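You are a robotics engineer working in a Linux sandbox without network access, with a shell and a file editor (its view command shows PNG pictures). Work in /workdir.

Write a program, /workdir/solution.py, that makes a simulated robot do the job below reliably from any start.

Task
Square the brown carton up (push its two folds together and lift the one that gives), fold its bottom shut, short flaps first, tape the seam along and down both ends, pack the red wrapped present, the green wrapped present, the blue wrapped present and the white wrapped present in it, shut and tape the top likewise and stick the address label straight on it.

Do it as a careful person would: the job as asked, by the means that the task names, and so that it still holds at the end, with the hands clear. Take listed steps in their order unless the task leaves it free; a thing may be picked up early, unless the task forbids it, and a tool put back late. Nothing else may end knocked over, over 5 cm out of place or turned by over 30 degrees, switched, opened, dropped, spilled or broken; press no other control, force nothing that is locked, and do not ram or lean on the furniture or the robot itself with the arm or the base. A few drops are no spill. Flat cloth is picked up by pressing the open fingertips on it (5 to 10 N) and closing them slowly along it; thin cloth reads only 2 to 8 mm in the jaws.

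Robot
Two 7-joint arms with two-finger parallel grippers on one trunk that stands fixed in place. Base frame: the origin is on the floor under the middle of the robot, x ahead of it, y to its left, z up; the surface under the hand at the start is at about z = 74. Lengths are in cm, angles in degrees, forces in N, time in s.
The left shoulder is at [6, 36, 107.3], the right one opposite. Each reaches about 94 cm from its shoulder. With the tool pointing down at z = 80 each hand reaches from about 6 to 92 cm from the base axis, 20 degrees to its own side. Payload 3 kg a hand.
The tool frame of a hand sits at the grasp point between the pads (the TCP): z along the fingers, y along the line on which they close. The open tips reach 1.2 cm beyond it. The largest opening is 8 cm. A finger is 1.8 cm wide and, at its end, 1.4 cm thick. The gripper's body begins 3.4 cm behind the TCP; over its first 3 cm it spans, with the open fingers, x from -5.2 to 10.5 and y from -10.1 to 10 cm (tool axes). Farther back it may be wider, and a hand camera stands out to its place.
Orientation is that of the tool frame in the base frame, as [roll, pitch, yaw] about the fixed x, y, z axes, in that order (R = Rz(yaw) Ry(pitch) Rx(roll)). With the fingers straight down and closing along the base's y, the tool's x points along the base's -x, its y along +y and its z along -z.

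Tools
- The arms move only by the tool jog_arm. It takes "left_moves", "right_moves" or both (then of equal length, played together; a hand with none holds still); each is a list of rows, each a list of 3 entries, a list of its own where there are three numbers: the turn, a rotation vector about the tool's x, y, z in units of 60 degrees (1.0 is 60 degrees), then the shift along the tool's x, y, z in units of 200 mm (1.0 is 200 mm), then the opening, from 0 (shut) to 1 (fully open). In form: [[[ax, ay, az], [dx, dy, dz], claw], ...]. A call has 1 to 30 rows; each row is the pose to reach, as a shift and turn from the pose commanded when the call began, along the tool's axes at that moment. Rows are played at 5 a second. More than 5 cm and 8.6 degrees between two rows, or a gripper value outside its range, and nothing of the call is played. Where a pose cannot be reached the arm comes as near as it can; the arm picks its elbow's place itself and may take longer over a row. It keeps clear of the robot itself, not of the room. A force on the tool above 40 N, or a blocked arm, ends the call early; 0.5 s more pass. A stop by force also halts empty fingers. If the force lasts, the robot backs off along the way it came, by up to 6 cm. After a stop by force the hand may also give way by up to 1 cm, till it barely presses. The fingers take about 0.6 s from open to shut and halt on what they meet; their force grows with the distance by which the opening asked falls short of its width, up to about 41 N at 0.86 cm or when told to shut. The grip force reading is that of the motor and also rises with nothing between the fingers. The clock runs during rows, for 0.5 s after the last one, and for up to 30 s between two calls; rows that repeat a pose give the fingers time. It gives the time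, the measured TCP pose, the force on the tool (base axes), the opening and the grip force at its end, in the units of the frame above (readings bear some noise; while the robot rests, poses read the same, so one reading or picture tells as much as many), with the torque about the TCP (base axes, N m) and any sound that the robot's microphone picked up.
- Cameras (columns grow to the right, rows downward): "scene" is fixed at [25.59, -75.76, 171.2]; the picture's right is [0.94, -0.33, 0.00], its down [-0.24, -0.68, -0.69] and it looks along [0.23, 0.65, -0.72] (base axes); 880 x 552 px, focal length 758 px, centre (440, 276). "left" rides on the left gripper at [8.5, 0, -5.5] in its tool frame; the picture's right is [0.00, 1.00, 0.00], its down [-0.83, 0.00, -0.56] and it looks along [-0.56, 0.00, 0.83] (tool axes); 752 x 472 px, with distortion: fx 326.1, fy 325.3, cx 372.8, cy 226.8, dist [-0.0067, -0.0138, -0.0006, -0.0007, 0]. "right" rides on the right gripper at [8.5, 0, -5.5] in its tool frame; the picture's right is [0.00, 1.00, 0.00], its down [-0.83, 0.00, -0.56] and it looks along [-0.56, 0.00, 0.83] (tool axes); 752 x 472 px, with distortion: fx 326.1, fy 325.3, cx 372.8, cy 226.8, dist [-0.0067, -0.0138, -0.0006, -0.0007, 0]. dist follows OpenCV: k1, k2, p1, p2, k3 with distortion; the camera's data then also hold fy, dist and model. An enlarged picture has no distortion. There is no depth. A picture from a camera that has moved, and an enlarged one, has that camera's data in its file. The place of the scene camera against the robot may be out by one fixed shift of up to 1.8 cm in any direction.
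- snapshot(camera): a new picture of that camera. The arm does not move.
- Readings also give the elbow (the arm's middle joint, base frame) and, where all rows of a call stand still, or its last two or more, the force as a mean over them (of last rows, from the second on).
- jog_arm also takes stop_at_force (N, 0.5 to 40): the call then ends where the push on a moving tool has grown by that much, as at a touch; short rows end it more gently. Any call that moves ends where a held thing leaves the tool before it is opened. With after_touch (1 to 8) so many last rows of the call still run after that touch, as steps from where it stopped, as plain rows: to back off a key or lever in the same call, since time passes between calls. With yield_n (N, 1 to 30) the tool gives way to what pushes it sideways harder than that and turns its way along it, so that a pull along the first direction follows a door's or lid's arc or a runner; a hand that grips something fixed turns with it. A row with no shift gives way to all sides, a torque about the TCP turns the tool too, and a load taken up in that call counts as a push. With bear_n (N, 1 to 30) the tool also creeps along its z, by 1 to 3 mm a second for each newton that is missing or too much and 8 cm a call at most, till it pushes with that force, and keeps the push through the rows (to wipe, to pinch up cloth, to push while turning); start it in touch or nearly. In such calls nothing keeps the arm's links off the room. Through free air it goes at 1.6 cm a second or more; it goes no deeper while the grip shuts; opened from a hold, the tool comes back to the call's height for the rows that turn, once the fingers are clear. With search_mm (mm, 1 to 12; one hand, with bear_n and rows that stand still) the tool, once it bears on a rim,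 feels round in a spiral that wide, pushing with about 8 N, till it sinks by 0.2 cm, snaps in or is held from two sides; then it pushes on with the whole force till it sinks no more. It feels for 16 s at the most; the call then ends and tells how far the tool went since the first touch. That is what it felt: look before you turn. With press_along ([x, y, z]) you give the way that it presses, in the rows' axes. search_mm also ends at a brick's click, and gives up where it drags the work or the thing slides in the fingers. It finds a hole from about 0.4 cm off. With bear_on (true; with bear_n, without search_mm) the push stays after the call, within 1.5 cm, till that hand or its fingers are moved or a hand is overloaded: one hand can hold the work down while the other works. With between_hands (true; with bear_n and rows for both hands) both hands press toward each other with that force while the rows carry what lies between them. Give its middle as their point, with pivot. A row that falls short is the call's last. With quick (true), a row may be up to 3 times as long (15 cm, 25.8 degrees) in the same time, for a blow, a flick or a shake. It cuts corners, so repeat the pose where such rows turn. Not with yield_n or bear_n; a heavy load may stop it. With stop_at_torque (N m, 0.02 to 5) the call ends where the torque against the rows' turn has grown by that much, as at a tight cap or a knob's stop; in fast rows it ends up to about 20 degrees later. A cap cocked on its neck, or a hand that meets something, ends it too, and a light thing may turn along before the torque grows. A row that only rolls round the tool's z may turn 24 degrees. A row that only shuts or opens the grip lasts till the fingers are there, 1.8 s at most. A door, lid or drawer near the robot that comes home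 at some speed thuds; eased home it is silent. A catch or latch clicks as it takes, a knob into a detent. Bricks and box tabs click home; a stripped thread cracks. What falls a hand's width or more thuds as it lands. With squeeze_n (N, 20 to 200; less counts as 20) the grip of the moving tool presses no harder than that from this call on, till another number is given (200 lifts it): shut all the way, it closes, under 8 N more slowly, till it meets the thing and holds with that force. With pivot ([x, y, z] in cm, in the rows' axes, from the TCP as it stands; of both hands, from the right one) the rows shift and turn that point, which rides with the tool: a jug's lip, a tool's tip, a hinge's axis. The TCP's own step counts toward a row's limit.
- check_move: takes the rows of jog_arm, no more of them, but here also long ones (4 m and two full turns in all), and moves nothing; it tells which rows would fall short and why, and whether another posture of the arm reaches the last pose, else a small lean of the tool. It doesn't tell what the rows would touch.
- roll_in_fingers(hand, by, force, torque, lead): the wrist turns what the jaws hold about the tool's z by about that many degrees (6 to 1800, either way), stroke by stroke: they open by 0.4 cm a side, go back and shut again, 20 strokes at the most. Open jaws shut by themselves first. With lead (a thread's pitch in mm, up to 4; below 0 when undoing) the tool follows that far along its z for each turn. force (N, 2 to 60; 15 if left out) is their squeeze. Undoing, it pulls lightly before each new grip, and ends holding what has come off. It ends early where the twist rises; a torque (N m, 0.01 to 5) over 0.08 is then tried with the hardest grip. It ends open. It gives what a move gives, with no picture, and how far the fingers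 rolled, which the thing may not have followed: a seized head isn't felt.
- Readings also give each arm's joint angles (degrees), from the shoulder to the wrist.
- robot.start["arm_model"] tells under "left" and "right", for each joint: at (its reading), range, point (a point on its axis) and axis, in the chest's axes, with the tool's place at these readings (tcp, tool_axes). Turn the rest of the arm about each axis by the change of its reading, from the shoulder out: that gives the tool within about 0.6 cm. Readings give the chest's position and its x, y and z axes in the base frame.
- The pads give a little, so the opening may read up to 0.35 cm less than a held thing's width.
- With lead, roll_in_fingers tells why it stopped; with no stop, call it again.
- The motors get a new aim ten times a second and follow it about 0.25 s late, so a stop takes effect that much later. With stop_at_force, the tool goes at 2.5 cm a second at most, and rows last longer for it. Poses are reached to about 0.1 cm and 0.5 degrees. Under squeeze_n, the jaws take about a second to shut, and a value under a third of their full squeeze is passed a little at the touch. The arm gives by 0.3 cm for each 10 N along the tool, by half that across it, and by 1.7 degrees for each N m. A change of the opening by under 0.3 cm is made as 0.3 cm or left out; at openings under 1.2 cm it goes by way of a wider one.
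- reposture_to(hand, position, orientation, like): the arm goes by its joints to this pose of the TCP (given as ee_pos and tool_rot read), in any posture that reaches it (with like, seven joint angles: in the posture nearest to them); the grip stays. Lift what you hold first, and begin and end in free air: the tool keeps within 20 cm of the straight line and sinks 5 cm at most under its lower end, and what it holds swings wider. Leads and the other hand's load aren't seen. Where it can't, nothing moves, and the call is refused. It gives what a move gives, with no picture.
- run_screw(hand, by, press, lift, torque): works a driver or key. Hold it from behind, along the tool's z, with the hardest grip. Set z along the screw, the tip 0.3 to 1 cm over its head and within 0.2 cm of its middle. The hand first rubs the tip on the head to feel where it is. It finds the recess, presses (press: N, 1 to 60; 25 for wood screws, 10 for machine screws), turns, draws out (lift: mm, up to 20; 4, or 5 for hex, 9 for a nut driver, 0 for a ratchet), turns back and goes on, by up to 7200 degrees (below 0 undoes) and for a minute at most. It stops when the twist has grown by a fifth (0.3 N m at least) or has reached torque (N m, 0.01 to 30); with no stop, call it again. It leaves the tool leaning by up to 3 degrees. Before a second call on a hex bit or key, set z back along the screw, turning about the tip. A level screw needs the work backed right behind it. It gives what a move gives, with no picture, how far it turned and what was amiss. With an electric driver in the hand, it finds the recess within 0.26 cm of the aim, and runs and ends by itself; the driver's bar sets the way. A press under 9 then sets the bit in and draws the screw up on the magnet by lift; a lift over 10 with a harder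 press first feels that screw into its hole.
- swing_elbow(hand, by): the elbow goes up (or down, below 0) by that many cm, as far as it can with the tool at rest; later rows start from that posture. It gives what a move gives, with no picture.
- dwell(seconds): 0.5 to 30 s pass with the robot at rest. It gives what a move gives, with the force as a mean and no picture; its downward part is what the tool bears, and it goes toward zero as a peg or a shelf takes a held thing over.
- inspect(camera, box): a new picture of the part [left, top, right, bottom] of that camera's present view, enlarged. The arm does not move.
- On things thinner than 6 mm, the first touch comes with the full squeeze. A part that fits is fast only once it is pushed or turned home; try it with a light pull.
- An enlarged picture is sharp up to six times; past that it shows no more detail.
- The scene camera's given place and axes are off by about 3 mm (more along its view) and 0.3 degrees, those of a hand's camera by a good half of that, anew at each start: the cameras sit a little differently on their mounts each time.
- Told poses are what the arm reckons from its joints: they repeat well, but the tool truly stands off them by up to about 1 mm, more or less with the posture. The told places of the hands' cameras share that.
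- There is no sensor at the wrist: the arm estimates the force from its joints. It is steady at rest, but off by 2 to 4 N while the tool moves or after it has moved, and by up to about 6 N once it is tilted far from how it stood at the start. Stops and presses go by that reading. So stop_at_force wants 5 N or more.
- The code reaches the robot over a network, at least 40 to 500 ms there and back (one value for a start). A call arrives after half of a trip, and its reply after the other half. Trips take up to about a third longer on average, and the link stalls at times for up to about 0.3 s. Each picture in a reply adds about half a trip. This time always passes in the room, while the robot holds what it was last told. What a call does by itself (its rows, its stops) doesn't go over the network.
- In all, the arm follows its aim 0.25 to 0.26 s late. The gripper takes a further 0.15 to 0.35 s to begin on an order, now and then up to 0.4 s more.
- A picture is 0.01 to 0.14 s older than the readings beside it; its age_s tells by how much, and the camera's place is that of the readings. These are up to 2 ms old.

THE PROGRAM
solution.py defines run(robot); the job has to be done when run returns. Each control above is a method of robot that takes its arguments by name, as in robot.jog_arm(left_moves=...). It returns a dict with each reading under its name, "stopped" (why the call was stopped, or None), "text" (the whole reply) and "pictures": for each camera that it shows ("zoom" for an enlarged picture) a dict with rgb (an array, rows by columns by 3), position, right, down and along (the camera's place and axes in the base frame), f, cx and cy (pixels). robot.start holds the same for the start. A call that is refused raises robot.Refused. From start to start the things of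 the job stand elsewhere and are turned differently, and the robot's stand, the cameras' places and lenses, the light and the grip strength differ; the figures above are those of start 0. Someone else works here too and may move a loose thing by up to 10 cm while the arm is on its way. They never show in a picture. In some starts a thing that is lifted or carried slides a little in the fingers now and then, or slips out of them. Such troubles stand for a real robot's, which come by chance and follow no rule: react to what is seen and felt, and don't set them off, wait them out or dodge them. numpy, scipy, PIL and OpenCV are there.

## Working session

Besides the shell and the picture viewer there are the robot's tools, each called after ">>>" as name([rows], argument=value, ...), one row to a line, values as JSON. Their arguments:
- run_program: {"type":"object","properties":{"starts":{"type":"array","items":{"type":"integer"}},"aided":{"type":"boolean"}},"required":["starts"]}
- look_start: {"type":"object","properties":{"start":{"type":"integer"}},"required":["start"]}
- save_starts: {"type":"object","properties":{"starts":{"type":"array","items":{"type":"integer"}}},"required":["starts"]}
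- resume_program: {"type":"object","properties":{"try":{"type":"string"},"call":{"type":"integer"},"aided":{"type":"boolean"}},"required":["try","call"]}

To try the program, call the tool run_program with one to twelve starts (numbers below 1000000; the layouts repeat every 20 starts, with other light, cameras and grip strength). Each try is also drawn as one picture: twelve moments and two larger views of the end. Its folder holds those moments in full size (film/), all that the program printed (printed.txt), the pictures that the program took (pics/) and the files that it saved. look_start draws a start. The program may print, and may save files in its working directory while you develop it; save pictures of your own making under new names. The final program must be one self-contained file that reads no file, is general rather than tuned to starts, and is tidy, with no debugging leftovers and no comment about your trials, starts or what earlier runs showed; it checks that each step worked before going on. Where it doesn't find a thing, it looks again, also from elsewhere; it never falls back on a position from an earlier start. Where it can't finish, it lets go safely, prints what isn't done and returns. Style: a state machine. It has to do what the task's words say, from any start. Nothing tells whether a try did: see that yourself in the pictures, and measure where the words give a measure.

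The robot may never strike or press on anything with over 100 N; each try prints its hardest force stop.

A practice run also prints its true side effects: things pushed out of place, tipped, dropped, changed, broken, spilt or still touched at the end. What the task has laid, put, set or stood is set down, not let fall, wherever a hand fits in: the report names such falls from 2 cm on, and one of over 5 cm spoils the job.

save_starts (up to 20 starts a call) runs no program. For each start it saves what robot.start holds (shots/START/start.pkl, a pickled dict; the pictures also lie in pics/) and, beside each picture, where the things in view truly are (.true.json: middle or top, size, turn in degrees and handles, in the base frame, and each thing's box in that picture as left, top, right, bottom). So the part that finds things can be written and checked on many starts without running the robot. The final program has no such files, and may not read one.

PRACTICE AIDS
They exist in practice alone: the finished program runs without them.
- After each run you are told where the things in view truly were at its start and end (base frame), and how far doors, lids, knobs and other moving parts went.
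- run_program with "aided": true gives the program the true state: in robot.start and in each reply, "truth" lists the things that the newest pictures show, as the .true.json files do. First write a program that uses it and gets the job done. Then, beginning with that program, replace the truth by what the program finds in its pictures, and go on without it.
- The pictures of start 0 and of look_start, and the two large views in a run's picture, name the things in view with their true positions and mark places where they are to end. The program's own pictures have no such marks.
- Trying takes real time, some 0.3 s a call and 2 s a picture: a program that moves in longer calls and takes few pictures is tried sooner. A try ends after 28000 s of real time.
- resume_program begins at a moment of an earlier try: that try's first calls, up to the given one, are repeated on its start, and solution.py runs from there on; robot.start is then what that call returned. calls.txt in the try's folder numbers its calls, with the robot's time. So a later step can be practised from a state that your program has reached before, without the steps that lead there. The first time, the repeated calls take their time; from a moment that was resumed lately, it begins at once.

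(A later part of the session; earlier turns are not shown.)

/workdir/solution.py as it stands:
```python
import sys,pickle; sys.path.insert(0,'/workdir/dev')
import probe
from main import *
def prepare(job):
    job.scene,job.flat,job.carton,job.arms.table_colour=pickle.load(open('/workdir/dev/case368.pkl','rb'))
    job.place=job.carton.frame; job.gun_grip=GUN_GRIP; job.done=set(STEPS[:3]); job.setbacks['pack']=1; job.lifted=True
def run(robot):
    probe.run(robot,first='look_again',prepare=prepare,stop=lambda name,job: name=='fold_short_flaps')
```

```bash
cd /workdir && cp dev/main.py solution.py && cp dev/main.py dev/main_100.py && cat runs/099_start368/brief.txt | cut -c1-220
```

```text
>look_again #0 t454 
 #3 carton [52.5,-15.6,19.4] z84 sh-3 L[-66,-68] S[6,-2] m0.79 | err [0.2,0.1,0.0] -0.6 th87 [-66,-65,-1,1]
>pack #3 t455 r[-0.3,17.2,1.7]t0
 #8 find_present red [46.4,0.2,9.0] err[-0.1,-0.3,-3.0] z75.7
 #8 find_present white NONE true[47.8,14.0,76.4]8.0 tilt0
 #14 find_present green NONE true[47.4,22.4,76.7]-1.0 tilt0
 #14 find_present blue NONE true[37.8,13.5,76.2]1.0 tilt0
TROUBLE #25 pack the red present lay too close to the carton
>look_again #27 t516 
 #32 carton [60.4,-23.0,22.2] z84 sh-3 L[-68,-69] S[6,-2] m0.81 | err [0.3,-0.0,0.0] 0.2 th87 [-65,-64,-1,1]
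>pack #32 t522 
 #42 carton [52.7,-15.9,17.0] z84 sh-3 L[-66,-66] S[6,-2] m0.78 | err [0.3,0.1,0.0] -0.0 th87 [-65,-64,0,1]
 #47 find_present white NONE true[47.8,14.0,76.4]8.0 tilt0
 #52 find_present green NONE true[47.4,22.4,76.7]-1.0 tilt0
 #52 find_present blue NONE true[37.8,13.5,76.2]1.0 tilt0
 #52 find_present white NONE true[47.8,14.0,76.4]8.0 tilt0
 #58 carton [52.6,-15.8,17.0] z84 sh-1 L[-67,-68] S[4,0] m0.81 | err [0.2,0.2,0.0] 0.0 th87 [-65,-64,0,1]
 #67 carton [52.7,-15.9,17.0] z84 sh-3 L[-66,-66] S[6,-2] m0.78 | err [0.3,0.1,0.0] -0.0 th87 [-65,-64,0,1]
>pack #67 t593 
 #72 find_present blue NONE true[37.8,13.5,76.2]1.0 tilt0
 #72 find_present white NONE true[47.8,14.0,76.4]8.0 tilt0
 #75 find_present blue NONE true[37.8,13.5,76.2]1.0 tilt0
 #75 find_present white NONE true[47.8,14.0,76.4]8.0 tilt0
 #81 carton [52.6,-15.8,17.0] z84 sh-1 L[-69,-68] S[4,0] m0.82 | err [0.3,0.2,0.0] -0.0 th87 [-65,-64,0,1]
 #87 carton [52.7,-15.9,17.0] z84 sh-3 L[-66,-66] S[6,-2] m0.77 | err [0.3,0.1,0.0] 0.0 th87 [-65,-64,0,1]
>pack #87 t632 
 #95 find_present white [47.8,13.4,0.0] err[0.0,-0.6,-8.0] z76.4
 #101 carton [52.5,-15.9,16.8] z84 sh-1 L[-69,-65] S[3,2] m0.84 | err [0.2,0.2,0.0] -0.2 th87 [-65,-64,0,1]
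 #108 carton [52.7,-16.0,17.0] z84 sh-3 L[-66,-66] S[6,-2] m0.78 | err [0.3,0.1,0.0] 0.0 th87 [-65,-64,0,1]
>pack #108 t672 
 #113 find_present white NONE true[47.8,14.0,76.4]8.0 tilt0
 #123 find_present white NONE true[47.8,14.0,76.4]8.0 tilt0
 #128 find_present white NONE true[47.8,14.0,76.4]8.0 tilt0
#141 ['pack:2027'] stopped in row 11 (left hand): the held thing left the tool; the commanded pose is now the measured one heard:thud
TROUBLE #141 pack stopped in row 11 (left hand): the held thing left the tool
>look_again #141 t726 
 #145 carton [52.6,-15.9,17.0] z84 sh-3 L[-66,-66] S[6,-2] m0.78 | err [0.3,0.1,0.0] 0.0 th87 [-65,-64,0,1]
>pack #145 t730 r[-0.2,-2.1,2.2]t3 g[0.0,3.7,2.3]t0 b[0.1,-3.4,5.3]t3 w[1.3,19.6,2.3]t90
  tumbled white [5.6 3.2 4.6]
 #150 find_present white [48.4,3.4,148.0] err[0.2,0.2,-3.0] z76.3
  tumbled white [5.6 3.2 4.6]
TROUBLE #163 pack the white present lay too close to the carton
>look_again #165 t783 
 #170 carton [52.7,-15.9,17.0] z84 sh-3 L[-66,-66] S[6,-2] m0.78 | err [0.3,0.1,0.0] 0.0 th87 [-65,-64,0,1]
>pack #170 t788 
  tumbled white [5.6 3.2 4.6]
 #178 find_present white NONE true[43.1,13.4,77.1]-50.0 tilt90
 #181 find_present white NONE true[43.1,13.4,77.1]-50.0 tilt90
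 #187 find_present white NONE true[43.1,13.4,77.1]-50.0 tilt90
  tumbled white [5.6 3.2 4.6]
 #192 find_present white NONE true[43.1,13.4,77.1]-50.0 tilt90
  tumbled white [5.6 3.2 4.6]
 #204 find_present white NONE true[43.1,13.4,77.1]-50.0 tilt90
 #208 find_present white NONE true[43.1,13.4,77.1]-50.0 tilt90
  tumbled white [5.6 3.2 4.6]
 #212 find_present white NONE true[43.1,13.4,77.1]-50.0 tilt90
 #217 find_present white NONE true[43.1,13.4,77.1]-50.0 tilt90
  tumbled white [5.6 3.2 4.6]
TROUBLE #218 pack the white present was not found
>look_again #218 t864 
 #222 carton [52.7,-15.9,17.0] z84 sh-3 L[-66,-66] S[6,-2] m0.78 | err [0.3,0.1,0.0] 0.0 th87 [-65,-64,0,1]
>pack #222 t868 
 #227 find_present white NONE true[43.1,13.4,77.1]-50.0 tilt90
 #230 find_present white NONE true[43.1,13.4,77.1]-50.0 tilt90
  tumbled white [5.6 3.2 4.6]
 #241 find_present white NONE true[43.1,13.4,77.1]-50.0 tilt90
  tumbled white [5.6 3.2 4.6]
  tumbled white [5.6 3.2 4.6]
  tumbled white [5.6 3.2 4.6]
 #261 carton [52.6,-15.9,17.0] z84 sh-1 L[-69,-68] S[4,-2] m0.81 | err [0.2,0.2,0.0] -0.0 th87 [-65,-64,0,1]
 #267 carton [52.7,-15.9,17.0] z84 sh-3 L[-66,-66] S[6,-2] m0.78 | err [0.3,0.1,0.0] 0.0 th87 [-65,-64,0,1]
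>raise_long_flaps #267 t938 r[-0.2,-2.1,2.2]t3 g[0.0,3.7,2.3]t0 b[0.0,-3.4,5.3]t3 w[0.0,3.8,6.5]t90
 #276 carton [52.6,-15.9,17.2] z84 sh-2 L[-6,-5] S[6,0] m0.83 | err [0.2,0.2,0.0] 0.2 th87 [-9,-5,0,1]
>fold_short_flaps #276 t955 
END #276 t955 real914 elbow38/54 margin(0, 'lJ7#19') done7
```

View /workdir/runs/099_start368/film.png

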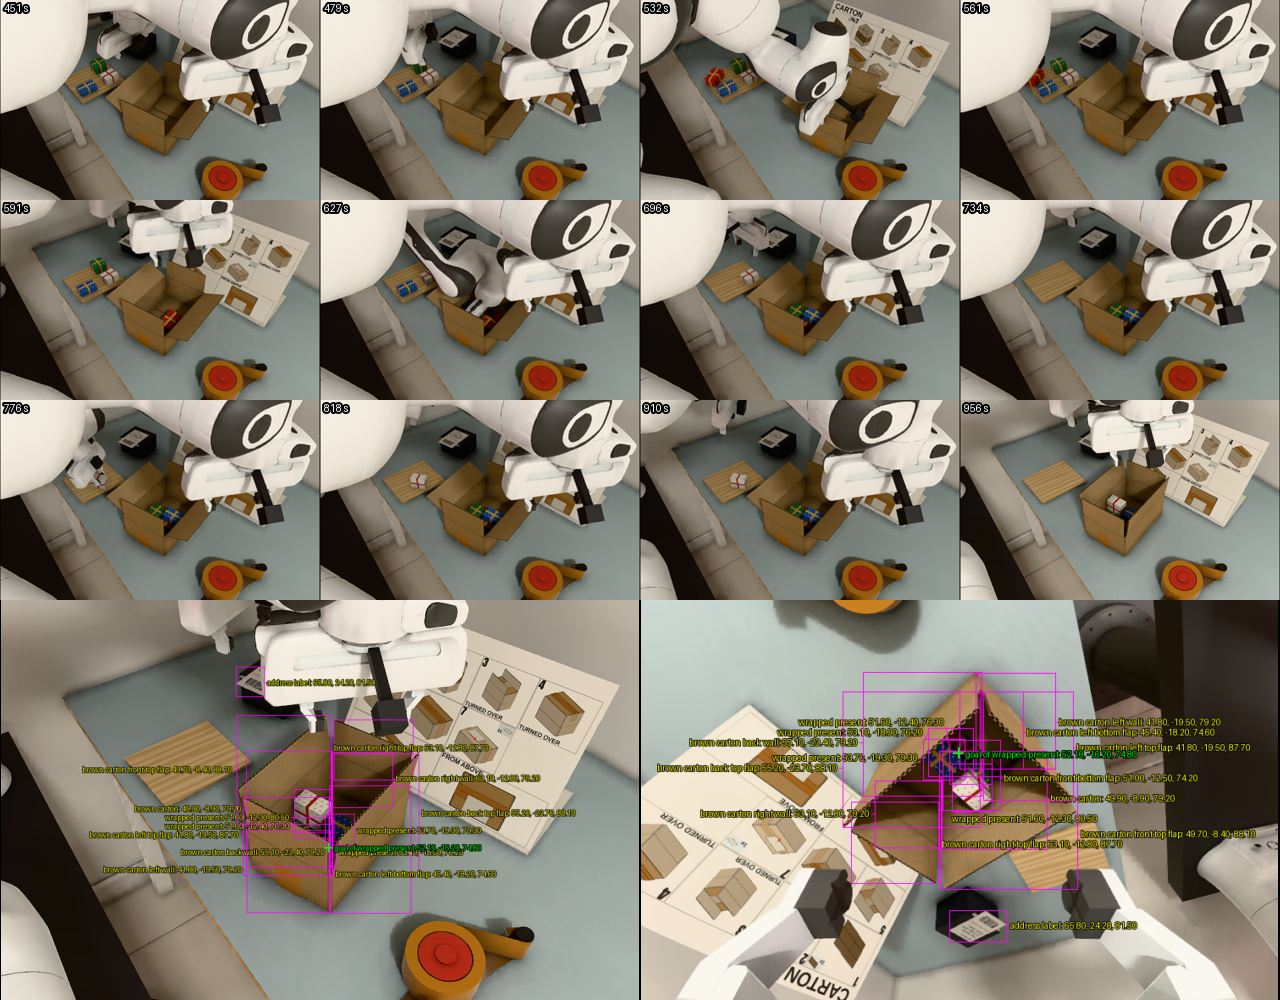

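```bash
cd /workdir; for b in 084 095 097; do echo $b; stat -c '%w %y' runs/${b}_start*/film.png runs/${b}_start*/solution.py | awk '{print substr($2,1,5), substr($5,1,5)}' | tr '\n' ';'; echo; done; ls -l --time-style=full-iso dev/main_09[57].py dev/main_084.py 2>/dev/null; python3 -m pyflakes solution.py 2>&1 | head; awk 'length>120' solution.py | wc -l; grep -n "open(\|pickle\|truth" solution.py; grep -n "^#1[4-9] \|^#2[0-7] " runs/099_start368/log.txt | cut -c1-190
```

```text
084
06:24 00:00;06:19 00:00;06:24 00:00;06:25 00:00;06:21 00:00;06:20 00:00;06:20 00:00;06:21 00:00;06:21 00:00;06:21 00:00;06:18 00:00;06:19 00:00;05:48 05:48;05:47 05:47;05:48 05:48;05:48 05:48;05:48 05:48;05:48 05:48;05:47 05:47;05:47 05:47;05:47 05:47;05:47 05:47;05:47 05:47;05:47 05:47;
095
18:48 00:00;18:52 00:00;18:51 00:00;18:51 00:00;18:51 00:00;18:53 00:00;18:50 00:00;18:53 00:00;18:49 00:00;18:48 00:00;18:50 00:00;18:54 00:00;18:19 18:19;18:18 18:18;18:19 18:19;18:18 18:18;18:18 18:18;18:18 18:18;18:18 18:18;18:18 18:18;18:19 18:19;18:19 18:19;18:18 18:18;18:19 18:19;
097
22:00 00:00;22:03 00:00;21:48 00:00;22:03 00:00;22:03 00:00;22:03 00:00;22:02 00:00;22:02 00:00;22:00 00:00;22:04 00:00;22:04 00:00;22:02 00:00;21:31 21:31;21:31 21:31;21:30 21:30;21:30 21:30;21:30 21:30;21:31 21:31;21:30 21:30;21:31 21:31;21:31 21:31;21:31 21:31;21:31 21:31;21:31 21:31;
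-rw-r--r-- 1 agent agent 105412 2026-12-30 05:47:02.566777552 +0000 dev/main_084.py
-rw-r--r-- 1 agent agent 110115 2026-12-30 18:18:06.055050559 +0000 dev/main_095.py
-rw-r--r-- 1 agent agent 110646 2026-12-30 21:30:12.007028689 +0000 dev/main_097.py
python3.13: No module named pyflakes
0
19:#14 snapshot left reach_for:1943 pack:2011
22:#15 t479  fetch_present:1963 pack:2012 | l[42.7,1.3,99.0] F[0,1,-1] o8.01 g0 q[24,-5,21,140,-10,36,11]
23:#16 t481  fetch_present:1963 pack:2012 | l[39.8,1.4,95.7] F[-1,2,1] o8.01 g0 q[6,-7,39,150,-50,17,84]
24:#17 t482  fetch_present:1963 pack:2012 | l[39.9,1.4,89.0] F[-2,0,1] o8.01 g0 q[3,8,40,145,-82,21,111]
25:#18 t489  fetch_present:1964 pack:2012 | l[46.7,0.4,76.9] F[-1,1,2] o8.01 g0 q[-9,44,48,129,-112,40,119]
26:#19 t491  put_on_board:1970 fetch_present:1965 | l[46.8,0.4,77.0] F[0,2,4] o4.4 g19 q[-9,44,48,129,-113,41,119]
27:#20 t499  put_on_board:1975 fetch_present:1965 | l[39.9,1.4,89.9] F[0,1,-1] o4.4 g18 q[-28,13,72,145,-85,28,110]
28:#21 t501  put_on_board:1976 fetch_present:1965 | l[38.9,8.4,99.0] F[1,0,0] o4.4 g18 q[3,-26,43,160,-17,22,68]
29:#22 t503  put_on_board:1976 fetch_present:1965 | l[37.1,22.2,92.4] F[0,0,1] o4.4 g18 q[-9,-32,48,173,-15,21,86]
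30:#23 t504  put_on_board:1976 fetch_present:1965 | l[37.1,22.1,82.6] F[0,1,-1] o4.4 g19 q[-58,-30,97,170,-28,-1,106]
31:#24 t508  put_on_board:1977 fetch_present:1965 | l[37.1,22.1,77.7] F[-2,0,3] o4.4 g18 q[-75,-39,117,167,-25,-10,111] stopped in row 14 (left hand): the force on the tool changed by as muc
32:#25 t509  put_on_board:1978 fetch_present:1965 | l[37.1,22.1,77.7] F[-1,0,2] o6.0 g0 q[-75,-39,117,167,-25,-10,111]
34:#26 t513  let_go:2171 | l[34.7,20.3,82.9] F[1,0,-1] o6.0 g0 q[-47,-29,96,172,-14,3,101]
35:#27 t516  let_go:2171 | l[39.8,14.9,96.0] F[-1,-1,-2] o6.0 g0 q[-15,-31,59,160,-6,31,84]
```

>>> run_program(starts=[378,379,380,381,382,383,384,385,386,387,388,389], aided=false)

```text
start 378: the program ran to its end; ended at 799 s after 369 calls; force stops 0; side effects: none; picture: runs/100_start378/film.png
truly, at the start (base frame, cm): brown carton middle [51.5, -1.0, 74.2], turned -90.0 degrees; wrapped present middle [41.5, 24.5, 76.5], turned 91.0 degrees; brown carton inside top [47.0, -1.0, 81.8], turned -90.0 degrees; wrapped present middle [41.9, 34.5, 76.7], turned 84.0 degrees; wrapped present middle [49.9, 24.2, 76.2], turned 86.0 degrees; wrapped present middle [50.3, 34.2, 76.4], turned 93.0 degrees; address label middle [65.4, 24.5, 81.5], turned -90.0 degrees; brown carton back wall middle [51.5, -16.0, 75.1], turned to 178.0 degrees (shut 90.0, open 0.0); brown carton back top flap middle [60.4, -16.0, 75.1], turned to 0.0 degrees (shut 90.0, open 0.0); brown carton right wall middle [51.5, -19.5, 74.4], turned to 2.0 degrees (shut 90.0, open 0.0); brown carton back bottom flap middle [42.6, -16.0, 75.1], turned to 0.0 degrees (shut 90.0, open 0.0); brown carton left wall middle [51.5, 2.5, 74.8], turned to 2.0 degrees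 (shut 90.0, open 0.0); brown carton right top flap middle [60.0, -19.5, 74.4], turned to -0.0 degrees (shut 90.0, open 0.0); brown carton front top flap middle [60.4, -1.0, 74.2], turned to 0.0 degrees (shut 90.0, open 0.0); brown carton right bottom flap middle [43.0, -19.5, 74.4], turned to -0.0 degrees (shut 90.0, open 0.0); brown carton left top flap middle [60.0, 2.5, 74.8], turned to 0.0 degrees (shut 90.0, open 0.0)
truly, at the end (base frame, cm): brown carton middle [52.0, 9.8, 79.2], turned 1.0 degrees; address label middle [51.8, 5.7, 84.5], turned -89.0 degrees; brown carton front top flap middle [52.1, 6.0, 84.3], turned to 90.3 degrees (shut 90.0, open 0.0); brown carton back top flap middle [52.7, -1.8, 84.3], turned to 90.1 degrees (shut 90.0, open 0.0); brown carton left top flap middle [45.0, 2.1, 83.9], turned to 90.0 degrees (shut 90.0, open 0.0); brown carton right top flap middle [59.8, 2.0, 83.9], turned to 90.0 degrees (shut 90.0, open 0.0); brown carton back wall middle [52.8, -5.6, 79.2], turned to 92.3 degrees (shut 90.0, open 0.0); brown carton left wall middle [41.2, 1.9, 79.2], turned to 87.7 degrees (shut 90.0, open 0.0); brown carton right wall middle [63.6, 2.2, 79.2], turned to 87.7 degrees (shut 90.0, open 0.0); red tape gun middle [53.3, -38.1, 76.9], turned 10.0 degrees; label feeder middle [68.0, 24.5, 77.7], turned -90.0 degrees; carton leaflet middle [84.5, -3.5, 87.3], turned -90.0 degrees; present board middle [45.9, 29.3, 74.4], turned 88.0 degrees
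truly, parts that move: brown carton back wall turns from 90 (shut) to 0 (open) degrees: 178 at the start, 45 to 178 on the way, 92.3 at the end; brown carton back top flap turns from 90 (shut) to 0 (open) degrees: 0 at the start, -124.4 to 90.3 on the way, 90.1 at the end; brown carton right wall turns from 90 (shut) to 0 (open) degrees: 2 at the start, 2 to 135 on the way, 87.7 at the end; brown carton back bottom flap turns from 90 (shut) to 0 (open) degrees: 0 at the start, -18.8 to 90.3 on the way, 90 at the end; brown carton left wall turns from 90 (shut) to 0 (open) degrees: 2 at the start, 2 to 135 on the way, 87.7 at the end; brown carton right top flap turns from 90 (shut) to 0 (open) degrees: -0 at the start, -0 to 120.4 on the way, 90 at the end; brown carton front top flap turns from 90 (shut) to 0 (open) degrees: 0 at the start, -126.4 to 90.3 on the way, 90.3 at the end; brown carton right bottom flap turns from 90 (shut) to 0 (open) degrees: -0 at the start, -0 to 118.2 on the way, 89.7 at the end
All done.

start 379: the program ran to its end; ended at 844 s after 424 calls; force stops 0; side effects: none; picture: runs/100_start379/film.png
truly, at the start (base frame, cm): brown carton middle [54.8, -0.8, 74.2], turned -91.0 degrees; wrapped present middle [42.2, 24.0, 76.5], turned 131.0 degrees; brown carton inside top [50.3, -0.7, 81.8], turned -91.0 degrees; wrapped present middle [36.0, 31.9, 76.7], turned 124.0 degrees; wrapped present middle [48.8, 29.2, 76.2], turned 126.0 degrees; wrapped present middle [42.6, 37.1, 76.4], turned 133.0 degrees; address label middle [67.4, 21.2, 81.5], turned -101.0 degrees; carton leaflet middle [83.6, -9.9, 87.3], turned -99.0 degrees; brown carton front top flap middle [63.6, -1.0, 74.2], turned to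 0.0 degrees (shut 90.0, open 0.0); brown carton left top flap middle [63.3, 2.5, 74.8], turned to 0.0 degrees (shut 90.0, open 0.0); brown carton back top flap middle [63.3, -16.0, 75.1], turned to 0.0 degrees (shut 90.0, open 0.0); brown carton left wall middle [54.8, 2.7, 74.8], turned to 2.0 degrees (shut 90.0, open 0.0); present board middle [42.4, 30.6, 74.4], turned 128.0 degrees; brown carton back wall middle [54.4, -15.8, 75.1], turned to 178.0 degrees (shut 90.0, open 0.0); label feeder middle [69.9, 20.7, 77.7], turned -101.0 degrees; brown carton left bottom flap middle [46.4, 2.9, 74.8], turned to 0.0 degrees (shut 90.0, open 0.0)
truly, at the end (base frame, cm): brown carton middle [50.4, 11.1, 79.2], turned 0.0 degrees; address label middle [50.3, 7.3, 84.5], turned -90.0 degrees; brown carton front top flap middle [50.5, 7.3, 84.3], turned to 90.3 degrees (shut 90.0, open 0.0); brown carton back top flap middle [51.1, -0.4, 84.3], turned to 90.2 degrees (shut 90.0, open 0.0); brown carton left top flap middle [43.4, 3.6, 83.9], turned to 90.0 degrees (shut 90.0, open 0.0); brown carton right top flap middle [58.2, 3.3, 83.9], turned to 90.0 degrees (shut 90.0, open 0.0); brown carton back wall middle [51.1, -4.2, 79.2], turned to 92.6 degrees (shut 90.0, open 0.0); brown carton left wall middle [39.6, 3.4, 79.2], turned to 87.4 degrees (shut 90.0, open 0.0); brown carton right wall middle [62.0, 3.5, 79.2], turned to 87.4 degrees (shut 90.0, open 0.0); label feeder middle [69.9, 20.7, 77.7], turned -101.0 degrees; present board middle [42.4, 30.6, 74.4], turned 128.0 degrees; carton leaflet middle [83.6, -9.9, 87.3], turned -99.0 degrees; red tape gun middle [57.4, -47.7, 76.9], turned -13.0 degrees
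truly, parts that move: brown carton front top flap turns from 90 (shut) to 0 (open) degrees: 0 at the start, -125.1 to 90.3 on the way, 90.3 at the end; brown carton left top flap turns from 90 (shut) to 0 (open) degrees: 0 at the start, -0.4 to 117.1 on the way, 90 at the end; brown carton back top flap turns from 90 (shut) to 0 (open) degrees: 0 at the start, -124.6 to 90.3 on the way, 90.2 at the end; brown carton left wall turns from 90 (shut) to 0 (open) degrees: 2 at the start, 2 to 134.9 on the way, 87.4 at the end; brown carton back wall turns from 90 (shut) to 0 (open) degrees: 178 at the start, 45.1 to 178 on the way, 92.6 at the end; brown carton left bottom flap turns from 90 (shut) to 0 (open) degrees: 0 at the start, 0 to 118 on the way, 89.7 at the end; brown carton right bottom flap turns from 90 (shut) to 0 (open) degrees: -0 at the start, -0 to 119.1 on the way, 89.7 at the end; brown carton back bottom flap turns from 90 (shut) to 0 (open) degrees: 0 at the start, -18.5 to 90.3 on the way, 90 at the end
All done.

start 380: the program ran to its end; ended at 975 s after 459 calls; force stops 0; side effects: none; picture: runs/100_start380/film.png
truly, at the start (base frame, cm): wrapped present middle [56.3, 33.1, 76.5], turned -129.0 degrees; brown carton inside top [61.7, 1.1, 81.8], turned -173.0 degrees; wrapped present middle [49.6, 25.7, 76.7], turned -136.0 degrees; wrapped present middle [50.0, 38.7, 76.2], turned -134.0 degrees; wrapped present middle [43.3, 31.3, 76.4], turned -127.0 degrees; address label middle [70.4, 24.5, 81.5], turned -90.0 degrees; present board middle [49.8, 32.2, 74.4], turned -132.0 degrees; brown carton back wall middle [47.4, -5.3, 75.1], turned to 178.0 degrees (shut 90.0, open 0.0); brown carton back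 bottom flap middle [46.3, 3.5, 75.1], turned to 0.0 degrees (shut 90.0, open 0.0); brown carton back top flap middle [48.6, -14.1, 75.1], turned to 0.0 degrees (shut 90.0, open 0.0); brown carton right bottom flap middle [42.8, 2.7, 74.4], turned to -0.0 degrees (shut 90.0, open 0.0); brown carton front bottom flap middle [61.1, 5.5, 74.2], turned to 0.0 degrees (shut 90.0, open 0.0); brown carton left wall middle [65.8, -2.9, 74.8], turned to 2.0 degrees (shut 90.0, open 0.0); brown carton front top flap middle [63.4, -12.2, 74.2], turned to 0.0 degrees (shut 90.0, open 0.0); brown carton left bottom flap middle [64.7, 5.5, 74.8], turned to 0.0 degrees (shut 90.0, open 0.0); brown carton left top flap middle [66.9, -11.3, 74.8], turned to 0.0 degrees (shut 90.0, open 0.0)
truly, at the end (base frame, cm): brown carton middle [56.7, 11.7, 79.2], turned 0.0 degrees; address label middle [56.3, 7.7, 84.5], turned -90.0 degrees; brown carton front top flap middle [56.7, 7.9, 84.3], turned to 90.2 degrees (shut 90.0, open 0.0); brown carton back top flap middle [57.5, 0.2, 84.3], turned to 90.2 degrees (shut 90.0, open 0.0); brown carton left top flap middle [49.7, 4.1, 83.9], turned to 89.9 degrees (shut 90.0, open 0.0); brown carton right top flap middle [64.5, 4.0, 83.9], turned to 89.9 degrees (shut 90.0, open 0.0); brown carton back wall middle [57.5, -3.6, 79.2], turned to 92.6 degrees (shut 90.0, open 0.0); brown carton left wall middle [45.9, 3.9, 79.2], turned to 87.4 degrees (shut 90.0, open 0.0); brown carton right wall middle [68.3, 4.1, 79.2], turned to 87.4 degrees (shut 90.0, open 0.0); red tape gun middle [59.7, -37.8, 76.9], turned 10.0 degrees; label feeder middle [73.0, 24.5, 77.7], turned -90.0 degrees; carton leaflet middle [89.5, -3.5, 87.3], turned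 -90.0 degrees; present board middle [49.8, 32.2, 74.4], turned -132.0 degrees
truly, parts that move: brown carton back wall turns from 90 (shut) to 0 (open) degrees: 178 at the start, 45 to 178 on the way, 92.6 at the end; brown carton back bottom flap turns from 90 (shut) to 0 (open) degrees: 0 at the start, -9.8 to 90.3 on the way, 90 at the end; brown carton back top flap turns from 90 (shut) to 0 (open) degrees: 0 at the start, -125.7 to 90.3 on the way, 90.2 at the end; brown carton right bottom flap turns from 90 (shut) to 0 (open) degrees: -0 at the start, -0 to 120.3 on the way, 89.7 at the end; brown carton front bottom flap turns from 90 (shut) to 0 (open) degrees: 0 at the start, -2.8 to 90.3 on the way, 90 at the end; brown carton left wall turns from 90 (shut) to 0 (open) degrees: 2 at the start, 2 to 135 on the way, 87.4 at the end; brown carton front top flap turns from 90 (shut) to 0 (open) degrees: 0 at the start, -126.2 to 90.3 on the way, 90.2 at the end; brown carton left bottom flap turns from 90 (shut) to 0 (open) degrees: 0 at the start, 0 to 119 on the way, 89.7 at the end
tape: stopped in row 18 (right hand): the held thing left the tool
fetch_gun: the tape gun had to be moved
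All done.

start 381: the program ran to its end; ended at 863 s after 411 calls; force stops 0; side effects: none; picture: runs/100_start381/film.png
truly, at the start (base frame, cm): brown carton middle [53.0, -2.3, 74.2], turned -99.0 degrees; wrapped present middle [45.2, 17.6, 76.5], turned 143.0 degrees; brown carton inside top [48.6, -1.6, 81.8], turned -99.0 degrees; wrapped present middle [37.6, 24.0, 76.7], turned 136.0 degrees; wrapped present middle [50.6, 24.0, 76.2], turned 138.0 degrees; wrapped present middle [43.0, 30.5, 76.4], turned 145.0 degrees; address label middle [64.3, 25.5, 81.5], turned -106.0 degrees; brown carton back top flap middle [59.4, -18.5, 75.1], turned to 0.0 degrees (shut 90.0, open 0.0); brown carton right top flap middle [58.4, -21.9, 74.4], turned to -0.0 degrees (shut 90.0, open 0.0); brown carton back wall middle [50.6, -17.1, 75.1], turned to 178.0 degrees (shut 90.0, open 0.0); brown carton right wall middle [50.1, -20.6, 74.4], turned to 2.0 degrees (shut 90.0, open 0.0); present board middle [44.1, 24.0, 74.4], turned 140.0 degrees; brown carton front top flap middle [61.8, -3.7, 74.2], turned to 0.0 degrees (shut 90.0, open 0.0); carton leaflet middle [82.0, -5.8, 87.3], turned -89.0 degrees; brown carton left top flap middle [62.0, -0.2, 74.8], turned to 0.0 degrees (shut 90.0, open 0.0); label feeder middle [66.8, 24.8, 77.7], turned -106.0 degrees
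truly, at the end (base frame, cm): brown carton middle [37.9, -4.6, 79.2], turned 32.0 degrees; address label middle [40.0, -8.1, 84.5], turned -58.0 degrees; brown carton front top flap middle [39.9, -7.8, 84.3], turned to 90.3 degrees (shut 90.0, open 0.0); brown carton right top flap middle [48.6, -7.2, 83.9], turned to 90.0 degrees (shut 90.0, open 0.0); brown carton back top flap middle [44.6, -14.1, 84.3], turned to 90.1 degrees (shut 90.0, open 0.0); brown carton left top flap middle [35.9, -14.7, 83.9], turned to 89.9 degrees (shut 90.0, open 0.0); brown carton right wall middle [51.8, -5.1, 79.2], turned to 87.4 degrees (shut 90.0, open 0.0); brown carton left wall middle [32.8, -16.9, 79.2], turned to 87.4 degrees (shut 90.0, open 0.0); brown carton back wall middle [46.6, -17.3, 79.2], turned to 92.6 degrees (shut 90.0, open 0.0); present board middle [44.1, 24.0, 74.4], turned 140.0 degrees
truly, parts that move: brown carton back top flap turns from 90 (shut) to 0 (open) degrees: 0 at the start, -124.7 to 90.3 on the way, 90.1 at the end; brown carton right top flap turns from 90 (shut) to 0 (open) degrees: -0 at the start, -0 to 120.8 on the way, 90 at the end; brown carton back wall turns from 90 (shut) to 0 (open) degrees: 178 at the start, 45 to 178 on the way, 92.6 at the end; brown carton right wall turns from 90 (shut) to 0 (open) degrees: 2 at the start, 2 to 135 on the way, 87.4 at the end; brown carton front top flap turns from 90 (shut) to 0 (open) degrees: 0 at the start, -126.2 to 90.3 on the way, 90.3 at the end; brown carton left top flap turns from 90 (shut) to 0 (open) degrees: 0 at the start, -0.8 to 119.5 on the way, 89.9 at the end; brown carton left wall turns from 90 (shut) to 0 (open) degrees: 2 at the start, 2 to 135 on the way, 87.4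 at the end; brown carton back bottom flap turns from 90 (shut) to 0 (open) degrees: 0 at the start, -15.1 to 90.3 on the way, 90 at the end
All done.

start 382: the program ran to its end; ended at 862 s after 382 calls; force stops 0; side effects: none; picture: runs/100_start382/film.png
truly, at the start (base frame, cm): brown carton middle [52.7, -1.7, 74.2], turned -85.0 degrees; wrapped present middle [42.3, 19.2, 76.5], turned 93.0 degrees; brown carton inside top [48.3, -2.1, 81.8], turned -85.0 degrees; wrapped present middle [42.3, 29.2, 76.7], turned 86.0 degrees; wrapped present middle [50.7, 19.1, 76.2], turned 88.0 degrees; wrapped present middle [50.7, 29.1, 76.4], turned 95.0 degrees; address label middle [73.4, 28.8, 81.5], turned -113.0 degrees; brown carton back wall middle [54.1, -16.6, 75.1], turned to 178.0 degrees (shut 90.0, open 0.0); brown carton back top flap middle [62.9, -15.9, 75.1], turned to 0.0 degrees (shut 90.0, open 0.0); brown carton right wall middle [54.4, -20.2, 74.4], turned to 2.0 degrees (shut 90.0, open 0.0); brown carton back bottom flap middle [45.2, -17.4, 75.1], turned to 0.0 degrees (shut 90.0, open 0.0); brown carton right top flap middle [62.8, -19.4, 74.4], turned to -0.0 degrees (shut 90.0, open 0.0); brown carton right bottom flap middle [45.9, -20.9, 74.4], turned to -0.0 degrees (shut 90.0, open 0.0); brown carton front top flap middle [61.6, -0.9, 74.2], turned to 0.0 degrees (shut 90.0, open 0.0); brown carton left wall middle [52.4, 1.8, 74.8], turned to 2.0 degrees (shut 90.0, open 0.0); brown carton left top flap middle [60.9, 2.5, 74.8], turned to 0.0 degrees (shut 90.0, open 0.0)
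truly, at the end (base frame, cm): brown carton middle [57.2, 5.7, 79.2], turned 1.0 degrees; address label middle [57.3, 1.9, 84.5], turned -90.0 degrees; brown carton front top flap middle [57.3, 1.9, 84.3], turned to 90.2 degrees (shut 90.0, open 0.0); brown carton back top flap middle [57.7, -5.8, 84.3], turned to 90.1 degrees (shut 90.0, open 0.0); brown carton left top flap middle [50.1, -2.0, 83.9], turned to 89.9 degrees (shut 90.0, open 0.0); brown carton right top flap middle [64.9, -2.0, 83.9], turned to 89.9 degrees (shut 90.0, open 0.0); brown carton back wall middle [57.8, -9.6, 79.2], turned to 91.4 degrees (shut 90.0, open 0.0); brown carton left wall middle [46.3, -2.1, 79.2], turned to 88.6 degrees (shut 90.0, open 0.0); brown carton right wall middle [68.7, -1.8, 79.2], turned to 88.6 degrees (shut 90.0, open 0.0); red tape gun middle [61.0, -35.2, 76.9], turned 10.0 degrees; carton leaflet middle [91.5, -8.2, 87.3], turned -97.0 degrees; present board middle [46.5, 24.1, 74.4], turned 90.0 degrees
truly, parts that move: brown carton back wall turns from 90 (shut) to 0 (open) degrees: 178 at the start, 45.3 to 178 on the way, 91.4 at the end; brown carton back top flap turns from 90 (shut) to 0 (open) degrees: 0 at the start, -124 to 90.3 on the way, 90.1 at the end; brown carton right wall turns from 90 (shut) to 0 (open) degrees: 2 at the start, 2 to 134.7 on the way, 88.6 at the end; brown carton back bottom flap turns from 90 (shut) to 0 (open) degrees: 0 at the start, -16.3 to 90.3 on the way, 90 at the end; brown carton right top flap turns from 90 (shut) to 0 (open) degrees: -0 at the start, -0 to 119.8 on the way, 89.9 at the end; brown carton right bottom flap turns from 90 (shut) to 0 (open) degrees: -0 at the start, -0 to 121.3 on the way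, 89.7 at the end; brown carton front top flap turns from 90 (shut) to 0 (open) degrees: 0 at the start, -124.8 to 90.3 on the way, 90.2 at the end; brown carton left wall turns from 90 (shut) to 0 (open) degrees: 2 at the start, 2 to 134.7 on the way, 88.6 at the end
All done.

start 383: the program ran to its end; ended at 858 s after 385 calls; force stops 0; side effects: none; picture: runs/100_start383/film.png
truly, at the start (base frame, cm): brown carton middle [68.6, 6.0, 74.2], turned -87.0 degrees; wrapped present middle [55.0, 27.5, 76.5], turned 93.0 degrees; brown carton inside top [64.2, 5.8, 81.8], turned -87.0 degrees; wrapped present middle [55.1, 37.5, 76.7], turned 86.0 degrees; wrapped present middle [63.4, 27.4, 76.2], turned 88.0 degrees; wrapped present middle [63.5, 37.4, 76.4], turned 95.0 degrees; address label middle [83.7, 26.4, 81.5], turned -79.0 degrees; brown carton back bottom flap middle [60.4, -9.3, 75.1], turned to 0.0 degrees (shut 90.0, open 0.0); brown carton right bottom flap middle [61.0, -12.8, 74.4], turned to -0.0 degrees (shut 90.0, open 0.0); brown carton front bottom flap middle [59.7, 5.6, 74.2], turned to 0.0 degrees (shut 90.0, open 0.0); present board middle [59.2, 32.5, 74.4], turned 90.0 degrees; brown carton left bottom flap middle [60.0, 9.2, 74.8], turned to 0.0 degrees (shut 90.0, open 0.0); brown carton back wall middle [69.3, -8.9, 75.1], turned to 178.0 degrees (shut 90.0, open 0.0); brown carton right wall middle [69.5, -12.5, 74.4], turned to 2.0 degrees (shut 90.0, open 0.0); brown carton left wall middle [68.5, 9.6, 74.8], turned to 2.0 degrees (shut 90.0, open 0.0); brown carton back top flap middle [78.2, -8.5, 75.1], turned to 0.0 degrees (shut 90.0, open 0.0)
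truly, at the end (base frame, cm): brown carton middle [59.3, 7.4, 79.2], turned 0.0 degrees; address label middle [58.9, 3.4, 84.5], turned -90.0 degrees; brown carton front top flap middle [59.3, 3.6, 84.3], turned to 90.3 degrees (shut 90.0, open 0.0); brown carton back top flap middle [59.8, -4.1, 84.3], turned to 90.2 degrees (shut 90.0, open 0.0); brown carton left top flap middle [52.1, -0.2, 83.9], turned to 90.0 degrees (shut 90.0, open 0.0); brown carton right top flap middle [66.9, -0.4, 83.9], turned to 90.0 degrees (shut 90.0, open 0.0); brown carton back wall middle [59.8, -8.0, 79.2], turned to 92.0 degrees (shut 90.0, open 0.0); brown carton left wall middle [48.3, -0.3, 79.2], turned to 88.0 degrees (shut 90.0, open 0.0); brown carton right wall middle [70.7, -0.3, 79.2], turned to 88.0 degrees (shut 90.0, open 0.0); red tape gun middle [70.1, -31.8, 76.9], turned -6.0 degrees
truly, parts that move: brown carton back bottom flap turns from 90 (shut) to 0 (open) degrees: 0 at the start, -13.3 to 90.3 on the way, 90 at the end; brown carton right bottom flap turns from 90 (shut) to 0 (open) degrees: -0 at the start, -0 to 118.2 on the way, 89.7 at the end; brown carton front bottom flap turns from 90 (shut) to 0 (open) degrees: 0 at the start, -2.4 to 90.3 on the way, 90 at the end; brown carton left bottom flap turns from 90 (shut) to 0 (open) degrees: 0 at the start, 0 to 119.8 on the way, 89.7 at the end; brown carton back wall turns from 90 (shut) to 0 (open) degrees: 178 at the start, 45 to 178 on the way, 92 at the end; brown carton right wall turns from 90 (shut) to 0 (open) degrees: 2 at the start, 2 to 135 on the way, 88 at the end; brown carton left wall turns from 90 (shut) to 0 (open) degrees: 2 at the start, 2 to 135 on the way, 88 at the end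; brown carton back top flap turns from 90 (shut) to 0 (open) degrees: 0 at the start, -124.1 to 90.3 on the way, 90.2 at the end
All done.

start 384: the program ran to its end; ended at 696 s after 414 calls; force stops 0; side effects: none; picture: runs/100_start384/film.png
truly, at the start (base frame, cm): brown carton middle [57.1, -10.7, 74.2], turned -75.0 degrees; wrapped present middle [45.0, 24.7, 76.5], turned -9.0 degrees; brown carton inside top [52.8, -11.8, 81.8], turned -75.0 degrees; wrapped present middle [54.8, 22.6, 76.7], turned -16.0 degrees; wrapped present middle [43.3, 16.4, 76.2], turned -14.0 degrees; wrapped present middle [53.1, 14.4, 76.4], turned -7.0 degrees; address label middle [73.9, 22.5, 81.5], turned -91.0 degrees; present board middle [49.1, 19.5, 74.4], turned -12.0 degrees; brown carton back wall middle [60.9, -25.1, 75.1], turned to 178.0 degrees (shut 90.0, open 0.0); brown carton back top flap middle [69.5, -22.9, 75.1], turned to 0.0 degrees (shut 90.0, open 0.0); brown carton back bottom flap middle [52.4, -27.4, 75.1], turned to 0.0 degrees (shut 90.0, open 0.0); brown carton right wall middle [61.8, -28.6, 74.4], turned to 2.0 degrees (shut 90.0, open 0.0); brown carton right top flap middle [70.1, -26.4, 74.4], turned to -0.0 degrees (shut 90.0, open 0.0); brown carton left wall middle [56.2, -7.3, 74.8], turned to 2.0 degrees (shut 90.0, open 0.0); brown carton right bottom flap middle [53.6, -30.7, 74.4], turned to -0.0 degrees (shut 90.0, open 0.0); brown carton front top flap middle [65.7, -8.4, 74.2], turned to 0.0 degrees (shut 90.0, open 0.0)
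truly, at the end (base frame, cm): brown carton middle [50.7, -10.0, 79.2], turned 22.0 degrees; wrapped present middle [55.3, -20.5, 76.1], turned -68.0 degrees; wrapped present middle [52.6, -13.8, 76.2], turned -69.0 degrees; wrapped present middle [55.3, -20.5, 79.2], turned -68.0 degrees; wrapped present middle [52.6, -13.8, 79.7], turned -68.0 degrees; address label middle [73.9, 22.5, 81.5], turned -91.0 degrees; brown carton front top flap middle [50.7, -9.9, 88.1], turned to -2.1 degrees (shut 90.0, open 0.0); brown carton back top flap middle [57.3, -24.4, 88.1], turned to -5.9 degrees (shut 90.0, open 0.0); brown carton left top flap middle [43.5, -21.3, 87.7], turned to -0.7 degrees (shut 90.0, open 0.0); brown carton right top flap middle [64.2, -12.8, 87.7], turned to 1.0 degrees (shut 90.0, open 0.0); brown carton left wall middle [43.6, -21.3, 79.2], turned to 87.4 degrees (shut 90.0, open 0.0); brown carton back wall middle [57.1, -24.0, 79.2], turned to 92.6 degrees (shut 90.0, open 0.0); brown carton right wall middle [64.3, -12.8, 79.2], turned to 87.4 degrees (shut 90.0, open 0.0); brown carton left bottom flap middle [47.1, -19.7, 74.5], turned to 89.7 degrees (shut 90.0, open 0.0); brown carton front bottom flap middle [52.2, -13.6, 74.2], turned to 90.0 degrees (shut 90.0, open 0.0); brown carton back bottom flap middle [55.7, -20.5, 74.2], turned to 90.0 degrees (shut 90.0, open 0.0)
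truly, parts that move: brown carton back wall turns from 90 (shut) to 0 (open) degrees: 178 at the start, 45.2 to 178 on the way, 92.6 at the end; brown carton back top flap turns from 90 (shut) to 0 (open) degrees: 0 at the start, -123.9 to 18.3 on the way, -5.9 at the end; brown carton back bottom flap turns from 90 (shut) to 0 (open) degrees: 0 at the start, -13.9 to 90.3 on the way, 90 at the end; brown carton right wall turns from 90 (shut) to 0 (open) degrees: 2 at the start, 2 to 134.8 on the way, 87.4 at the end; brown carton right top flap turns from 90 (shut) to 0 (open) degrees: -0 at the start, -0 to 1 on the way, 1 at the end; brown carton left wall turns from 90 (shut) to 0 (open) degrees: 2 at the start, 2 to 134.8 on the way, 87.4 at the end; brown carton right bottom flap turns from 90 (shut) to 0 (open) degrees: -0 at the start, -0 to 120 on the way, 89.8 at the end; brown carton front top flap turns from 90 (shut) to 0 (open) degrees: 0 at the start, -125.4 to 22.1 on the way, -2.1 at the end
raise_long_flaps: the long flaps do not stay upright
raise_long_flaps: the long flaps do not stay upright
raise_long_flaps: the long flaps do not stay upright
raise_long_flaps: the long flaps do not stay upright
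Not done: fold the top, tape the top, put the tape gun back, stick the label on

start 385: the program ran to its end; ended at 540 s after 288 calls; force stops 0; side effects: none; picture: runs/100_start385/film.png
truly, at the start (base frame, cm): brown carton middle [52.6, -7.0, 74.2], turned -71.0 degrees; wrapped present middle [53.8, 29.3, 76.5], turned -63.0 degrees; brown carton inside top [48.4, -8.4, 81.8], turned -71.0 degrees; wrapped present middle [57.9, 20.2, 76.7], turned -70.0 degrees; wrapped present middle [46.1, 25.9, 76.2], turned -68.0 degrees; wrapped present middle [50.2, 16.8, 76.4], turned -61.0 degrees; address label middle [71.0, 25.5, 81.5], turned -76.0 degrees; present board middle [52.0, 23.0, 74.4], turned -66.0 degrees; label feeder middle [73.5, 26.2, 77.7], turned -76.0 degrees; brown carton left wall middle [51.5, -3.7, 74.8], turned to 2.0 degrees (shut 90.0, open 0.0); brown carton left bottom flap middle [43.4, -6.4, 74.8], turned to 0.0 degrees (shut 90.0, open 0.0); brown carton front bottom flap middle [44.2, -9.9, 74.2], turned to 0.0 degrees (shut 90.0, open 0.0); brown carton back wall middle [57.5, -21.1, 75.1], turned to 178.0 degrees (shut 90.0, open 0.0); brown carton back bottom flap middle [49.1, -24.0, 75.1], turned to 0.0 degrees (shut 90.0, open 0.0); brown carton left top flap middle [59.5, -0.9, 74.8], turned to 0.0 degrees (shut 90.0, open 0.0); brown carton front top flap middle [61.0, -4.1, 74.2], turned to 0.0 degrees (shut 90.0, open 0.0)
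truly, at the end (base frame, cm): brown carton middle [48.5, -5.3, 79.2], turned 23.0 degrees; wrapped present middle [53.4, -15.2, 76.1], turned -66.0 degrees; brown carton inside top [51.5, -12.4, 74.8], turned 23.0 degrees; wrapped present middle [57.6, 20.1, 76.7], turned -70.0 degrees; wrapped present middle [46.1, 25.9, 76.2], turned -68.0 degrees; wrapped present middle [50.2, 16.8, 76.4], turned -61.0 degrees; address label middle [71.0, 25.5, 81.5], turned -76.0 degrees; present board middle [52.0, 23.0, 74.4], turned -66.0 degrees; brown carton front top flap middle [47.1, -2.2, 85.9], turned to -65.1 degrees (shut 90.0, open 0.0); label feeder middle [73.5, 26.2, 77.7], turned -76.0 degrees; brown carton right top flap middle [62.0, -7.9, 87.7], turned to 1.2 degrees (shut 90.0, open 0.0); brown carton right wall middle [62.1, -7.9, 79.2], turned to 87.4 degrees (shut 90.0, open 0.0); brown carton back top flap middle [56.5, -22.3, 86.0], turned to -64.0 degrees (shut 90.0, open 0.0); brown carton left top flap middle [41.5, -16.7, 87.7], turned to -0.7 degrees (shut 90.0, open 0.0); brown carton right bottom flap middle [58.6, -9.5, 74.6], turned to 89.9 degrees (shut 90.0, open 0.0); brown carton front bottom flap middle [50.0, -8.8, 74.2], turned to 90.2 degrees (shut 90.0, open 0.0)
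truly, parts that move: brown carton left wall turns from 90 (shut) to 0 (open) degrees: 2 at the start, 2 to 134.4 on the way, 87.4 at the end; brown carton left bottom flap turns from 90 (shut) to 0 (open) degrees: 0 at the start, 0 to 119.6 on the way, 89.9 at the end; brown carton front bottom flap turns from 90 (shut) to 0 (open) degrees: 0 at the start, -4.9 to 90.3 on the way, 90.2 at the end; brown carton back wall turns from 90 (shut) to 0 (open) degrees: 178 at the start, 45.6 to 178 on the way, 92.6 at the end; brown carton back bottom flap turns from 90 (shut) to 0 (open) degrees: 0 at the start, -16.2 to 90.3 on the way, 90.1 at the end; brown carton left top flap turns from 90 (shut) to 0 (open) degrees: 0 at the start, -0.7 to 0.1 on the way, -0.7 at the end; brown carton front top flap turns from 90 (shut) to 0 (open) degrees: 0 at the start, -126.6 to 1.7 on the way, -65.1 at the end; brown carton right bottom flap turns from 90 (shut) to 0 (open) degrees: -0 at the start, -0 to 121.6 on the way, 89.9 at the end
pack: stopped in row 1 (left hand): the held thing left the tool
pack: stopped in row 2 (left hand): the arm was blocked (forearm on something outside)
letting go: stopped in row 1 (left hand): the arm was blocked
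letting go: stopped in row 1 (left hand): the arm was blocked (forearm on something outside)
look_again: stopped in row 2 (left hand): the arm was blocked
letting go: stopped in row 1 (left hand): the arm was blocked
letting go: stopped in row 1 (left hand): the arm was blocked
look_again: stopped in row 2 (left hand): the arm was blocked (forearm on something outside)
letting go: stopped in row 1 (left hand): the arm was blocked
letting go: stopped in row 1 (left hand): the arm was blocked (forearm on something outside)
look_again: stopped in row 2 (left hand): the arm was blocked
letting go: stopped in row 1 (left hand): the arm was blocked
letting go: stopped in row 1 (left hand): the arm was blocked
look_again: stopped in row 2 (left hand): the arm was blocked
letting go: stopped in row 1 (left hand): the arm was blocked (forearm on something outside)
letting go: stopped in row 1 (left hand): the arm was blocked (forearm on something outside)
letting go: stopped in row 1 (left hand): the arm was blocked
letting go: stopped in row 1 (left hand): the arm was blocked
Not done: pack the green present, pack the blue present, pack the white present, fold the top, tape the top, put the tape gun back, stick the label on

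start 386: the program ran to its end; ended at 853 s after 406 calls; force stops 0; side effects: none; picture: runs/100_start386/film.png
truly, at the start (base frame, cm): brown carton middle [47.6, -9.4, 74.2], turned -63.0 degrees; wrapped present middle [37.7, 16.4, 76.5], turned 97.0 degrees; brown carton inside top [43.7, -11.5, 81.8], turned -63.0 degrees; wrapped present middle [37.0, 26.4, 76.7], turned 90.0 degrees; wrapped present middle [46.1, 17.1, 76.2], turned 92.0 degrees; wrapped present middle [45.3, 27.0, 76.4], turned 99.0 degrees; address label middle [65.1, 25.2, 81.5], turned -78.0 degrees; present board middle [41.5, 21.7, 74.4], turned 94.0 degrees; brown carton left top flap middle [53.5, -2.4, 74.8], turned to 0.0 degrees (shut 90.0, open 0.0); brown carton front top flap middle [55.5, -5.3, 74.2], turned to 0.0 degrees (shut 90.0, open 0.0); brown carton left wall middle [46.0, -6.3, 74.8], turned to 2.0 degrees (shut 90.0, open 0.0); brown carton back top flap middle [62.4, -18.6, 75.1], turned to 0.0 degrees (shut 90.0, open 0.0); brown carton back wall middle [54.5, -22.7, 75.1], turned to 178.0 degrees (shut 90.0, open 0.0); label feeder middle [67.7, 25.8, 77.7], turned -78.0 degrees; brown carton right top flap middle [63.7, -21.9, 74.4], turned to -0.0 degrees (shut 90.0, open 0.0); brown carton right wall middle [56.2, -25.8, 74.4], turned to 2.0 degrees (shut 90.0, open 0.0)
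truly, at the end (base frame, cm): brown carton middle [49.7, -14.3, 79.2], turned 14.0 degrees; address label middle [50.7, -17.9, 84.5], turned -76.0 degrees; brown carton front top flap middle [50.6, -18.0, 84.3], turned to 90.3 degrees (shut 90.0, open 0.0); brown carton right top flap middle [59.0, -20.0, 83.9], turned to 90.0 degrees (shut 90.0, open 0.0); brown carton left top flap middle [44.6, -23.3, 83.9], turned to 90.0 degrees (shut 90.0, open 0.0); brown carton back top flap middle [53.1, -25.3, 84.3], turned to 90.2 degrees (shut 90.0, open 0.0); brown carton right wall middle [62.7, -19.0, 79.2], turned to 87.4 degrees (shut 90.0, open 0.0); red tape gun middle [57.6, -46.0, 76.9], turned 25.0 degrees; brown carton back wall middle [54.0, -29.0, 79.2], turned to 92.6 degrees (shut 90.0, open 0.0); brown carton left wall middle [41.0, -24.4, 79.2], turned to 87.4 degrees (shut 90.0, open 0.0); present board middle [41.5, 21.7, 74.4], turned 94.0 degrees; carton leaflet middle [84.9, -6.3, 87.3], turned -88.0 degrees; label feeder middle [67.7, 25.8, 77.7], turned -78.0 degrees
truly, parts that move: brown carton left top flap turns from 90 (shut) to 0 (open) degrees: 0 at the start, -0.7 to 119.5 on the way, 90 at the end; brown carton front top flap turns from 90 (shut) to 0 (open) degrees: 0 at the start, -125.8 to 90.3 on the way, 90.3 at the end; brown carton left wall turns from 90 (shut) to 0 (open) degrees: 2 at the start, 2 to 135 on the way, 87.4 at the end; brown carton back top flap turns from 90 (shut) to 0 (open) degrees: 0 at the start, -125.7 to 90.3 on the way, 90.2 at the end; brown carton back wall turns from 90 (shut) to 0 (open) degrees: 178 at the start, 45 to 178 on the way, 92.6 at the end; brown carton right top flap turns from 90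 (shut) to 0 (open) degrees: -0 at the start, -0 to 118.7 on the way, 90 at the end; brown carton right wall turns from 90 (shut) to 0 (open) degrees: 2 at the start, 2 to 135 on the way, 87.4 at the end; brown carton back bottom flap turns from 90 (shut) to 0 (open) degrees: 0 at the start, -15.1 to 90.3 on the way, 90 at the end
All done.

start 387: the program ran to its end; ended at 853 s after 436 calls; force stops 0; side effects: none; picture: runs/100_start387/film.png
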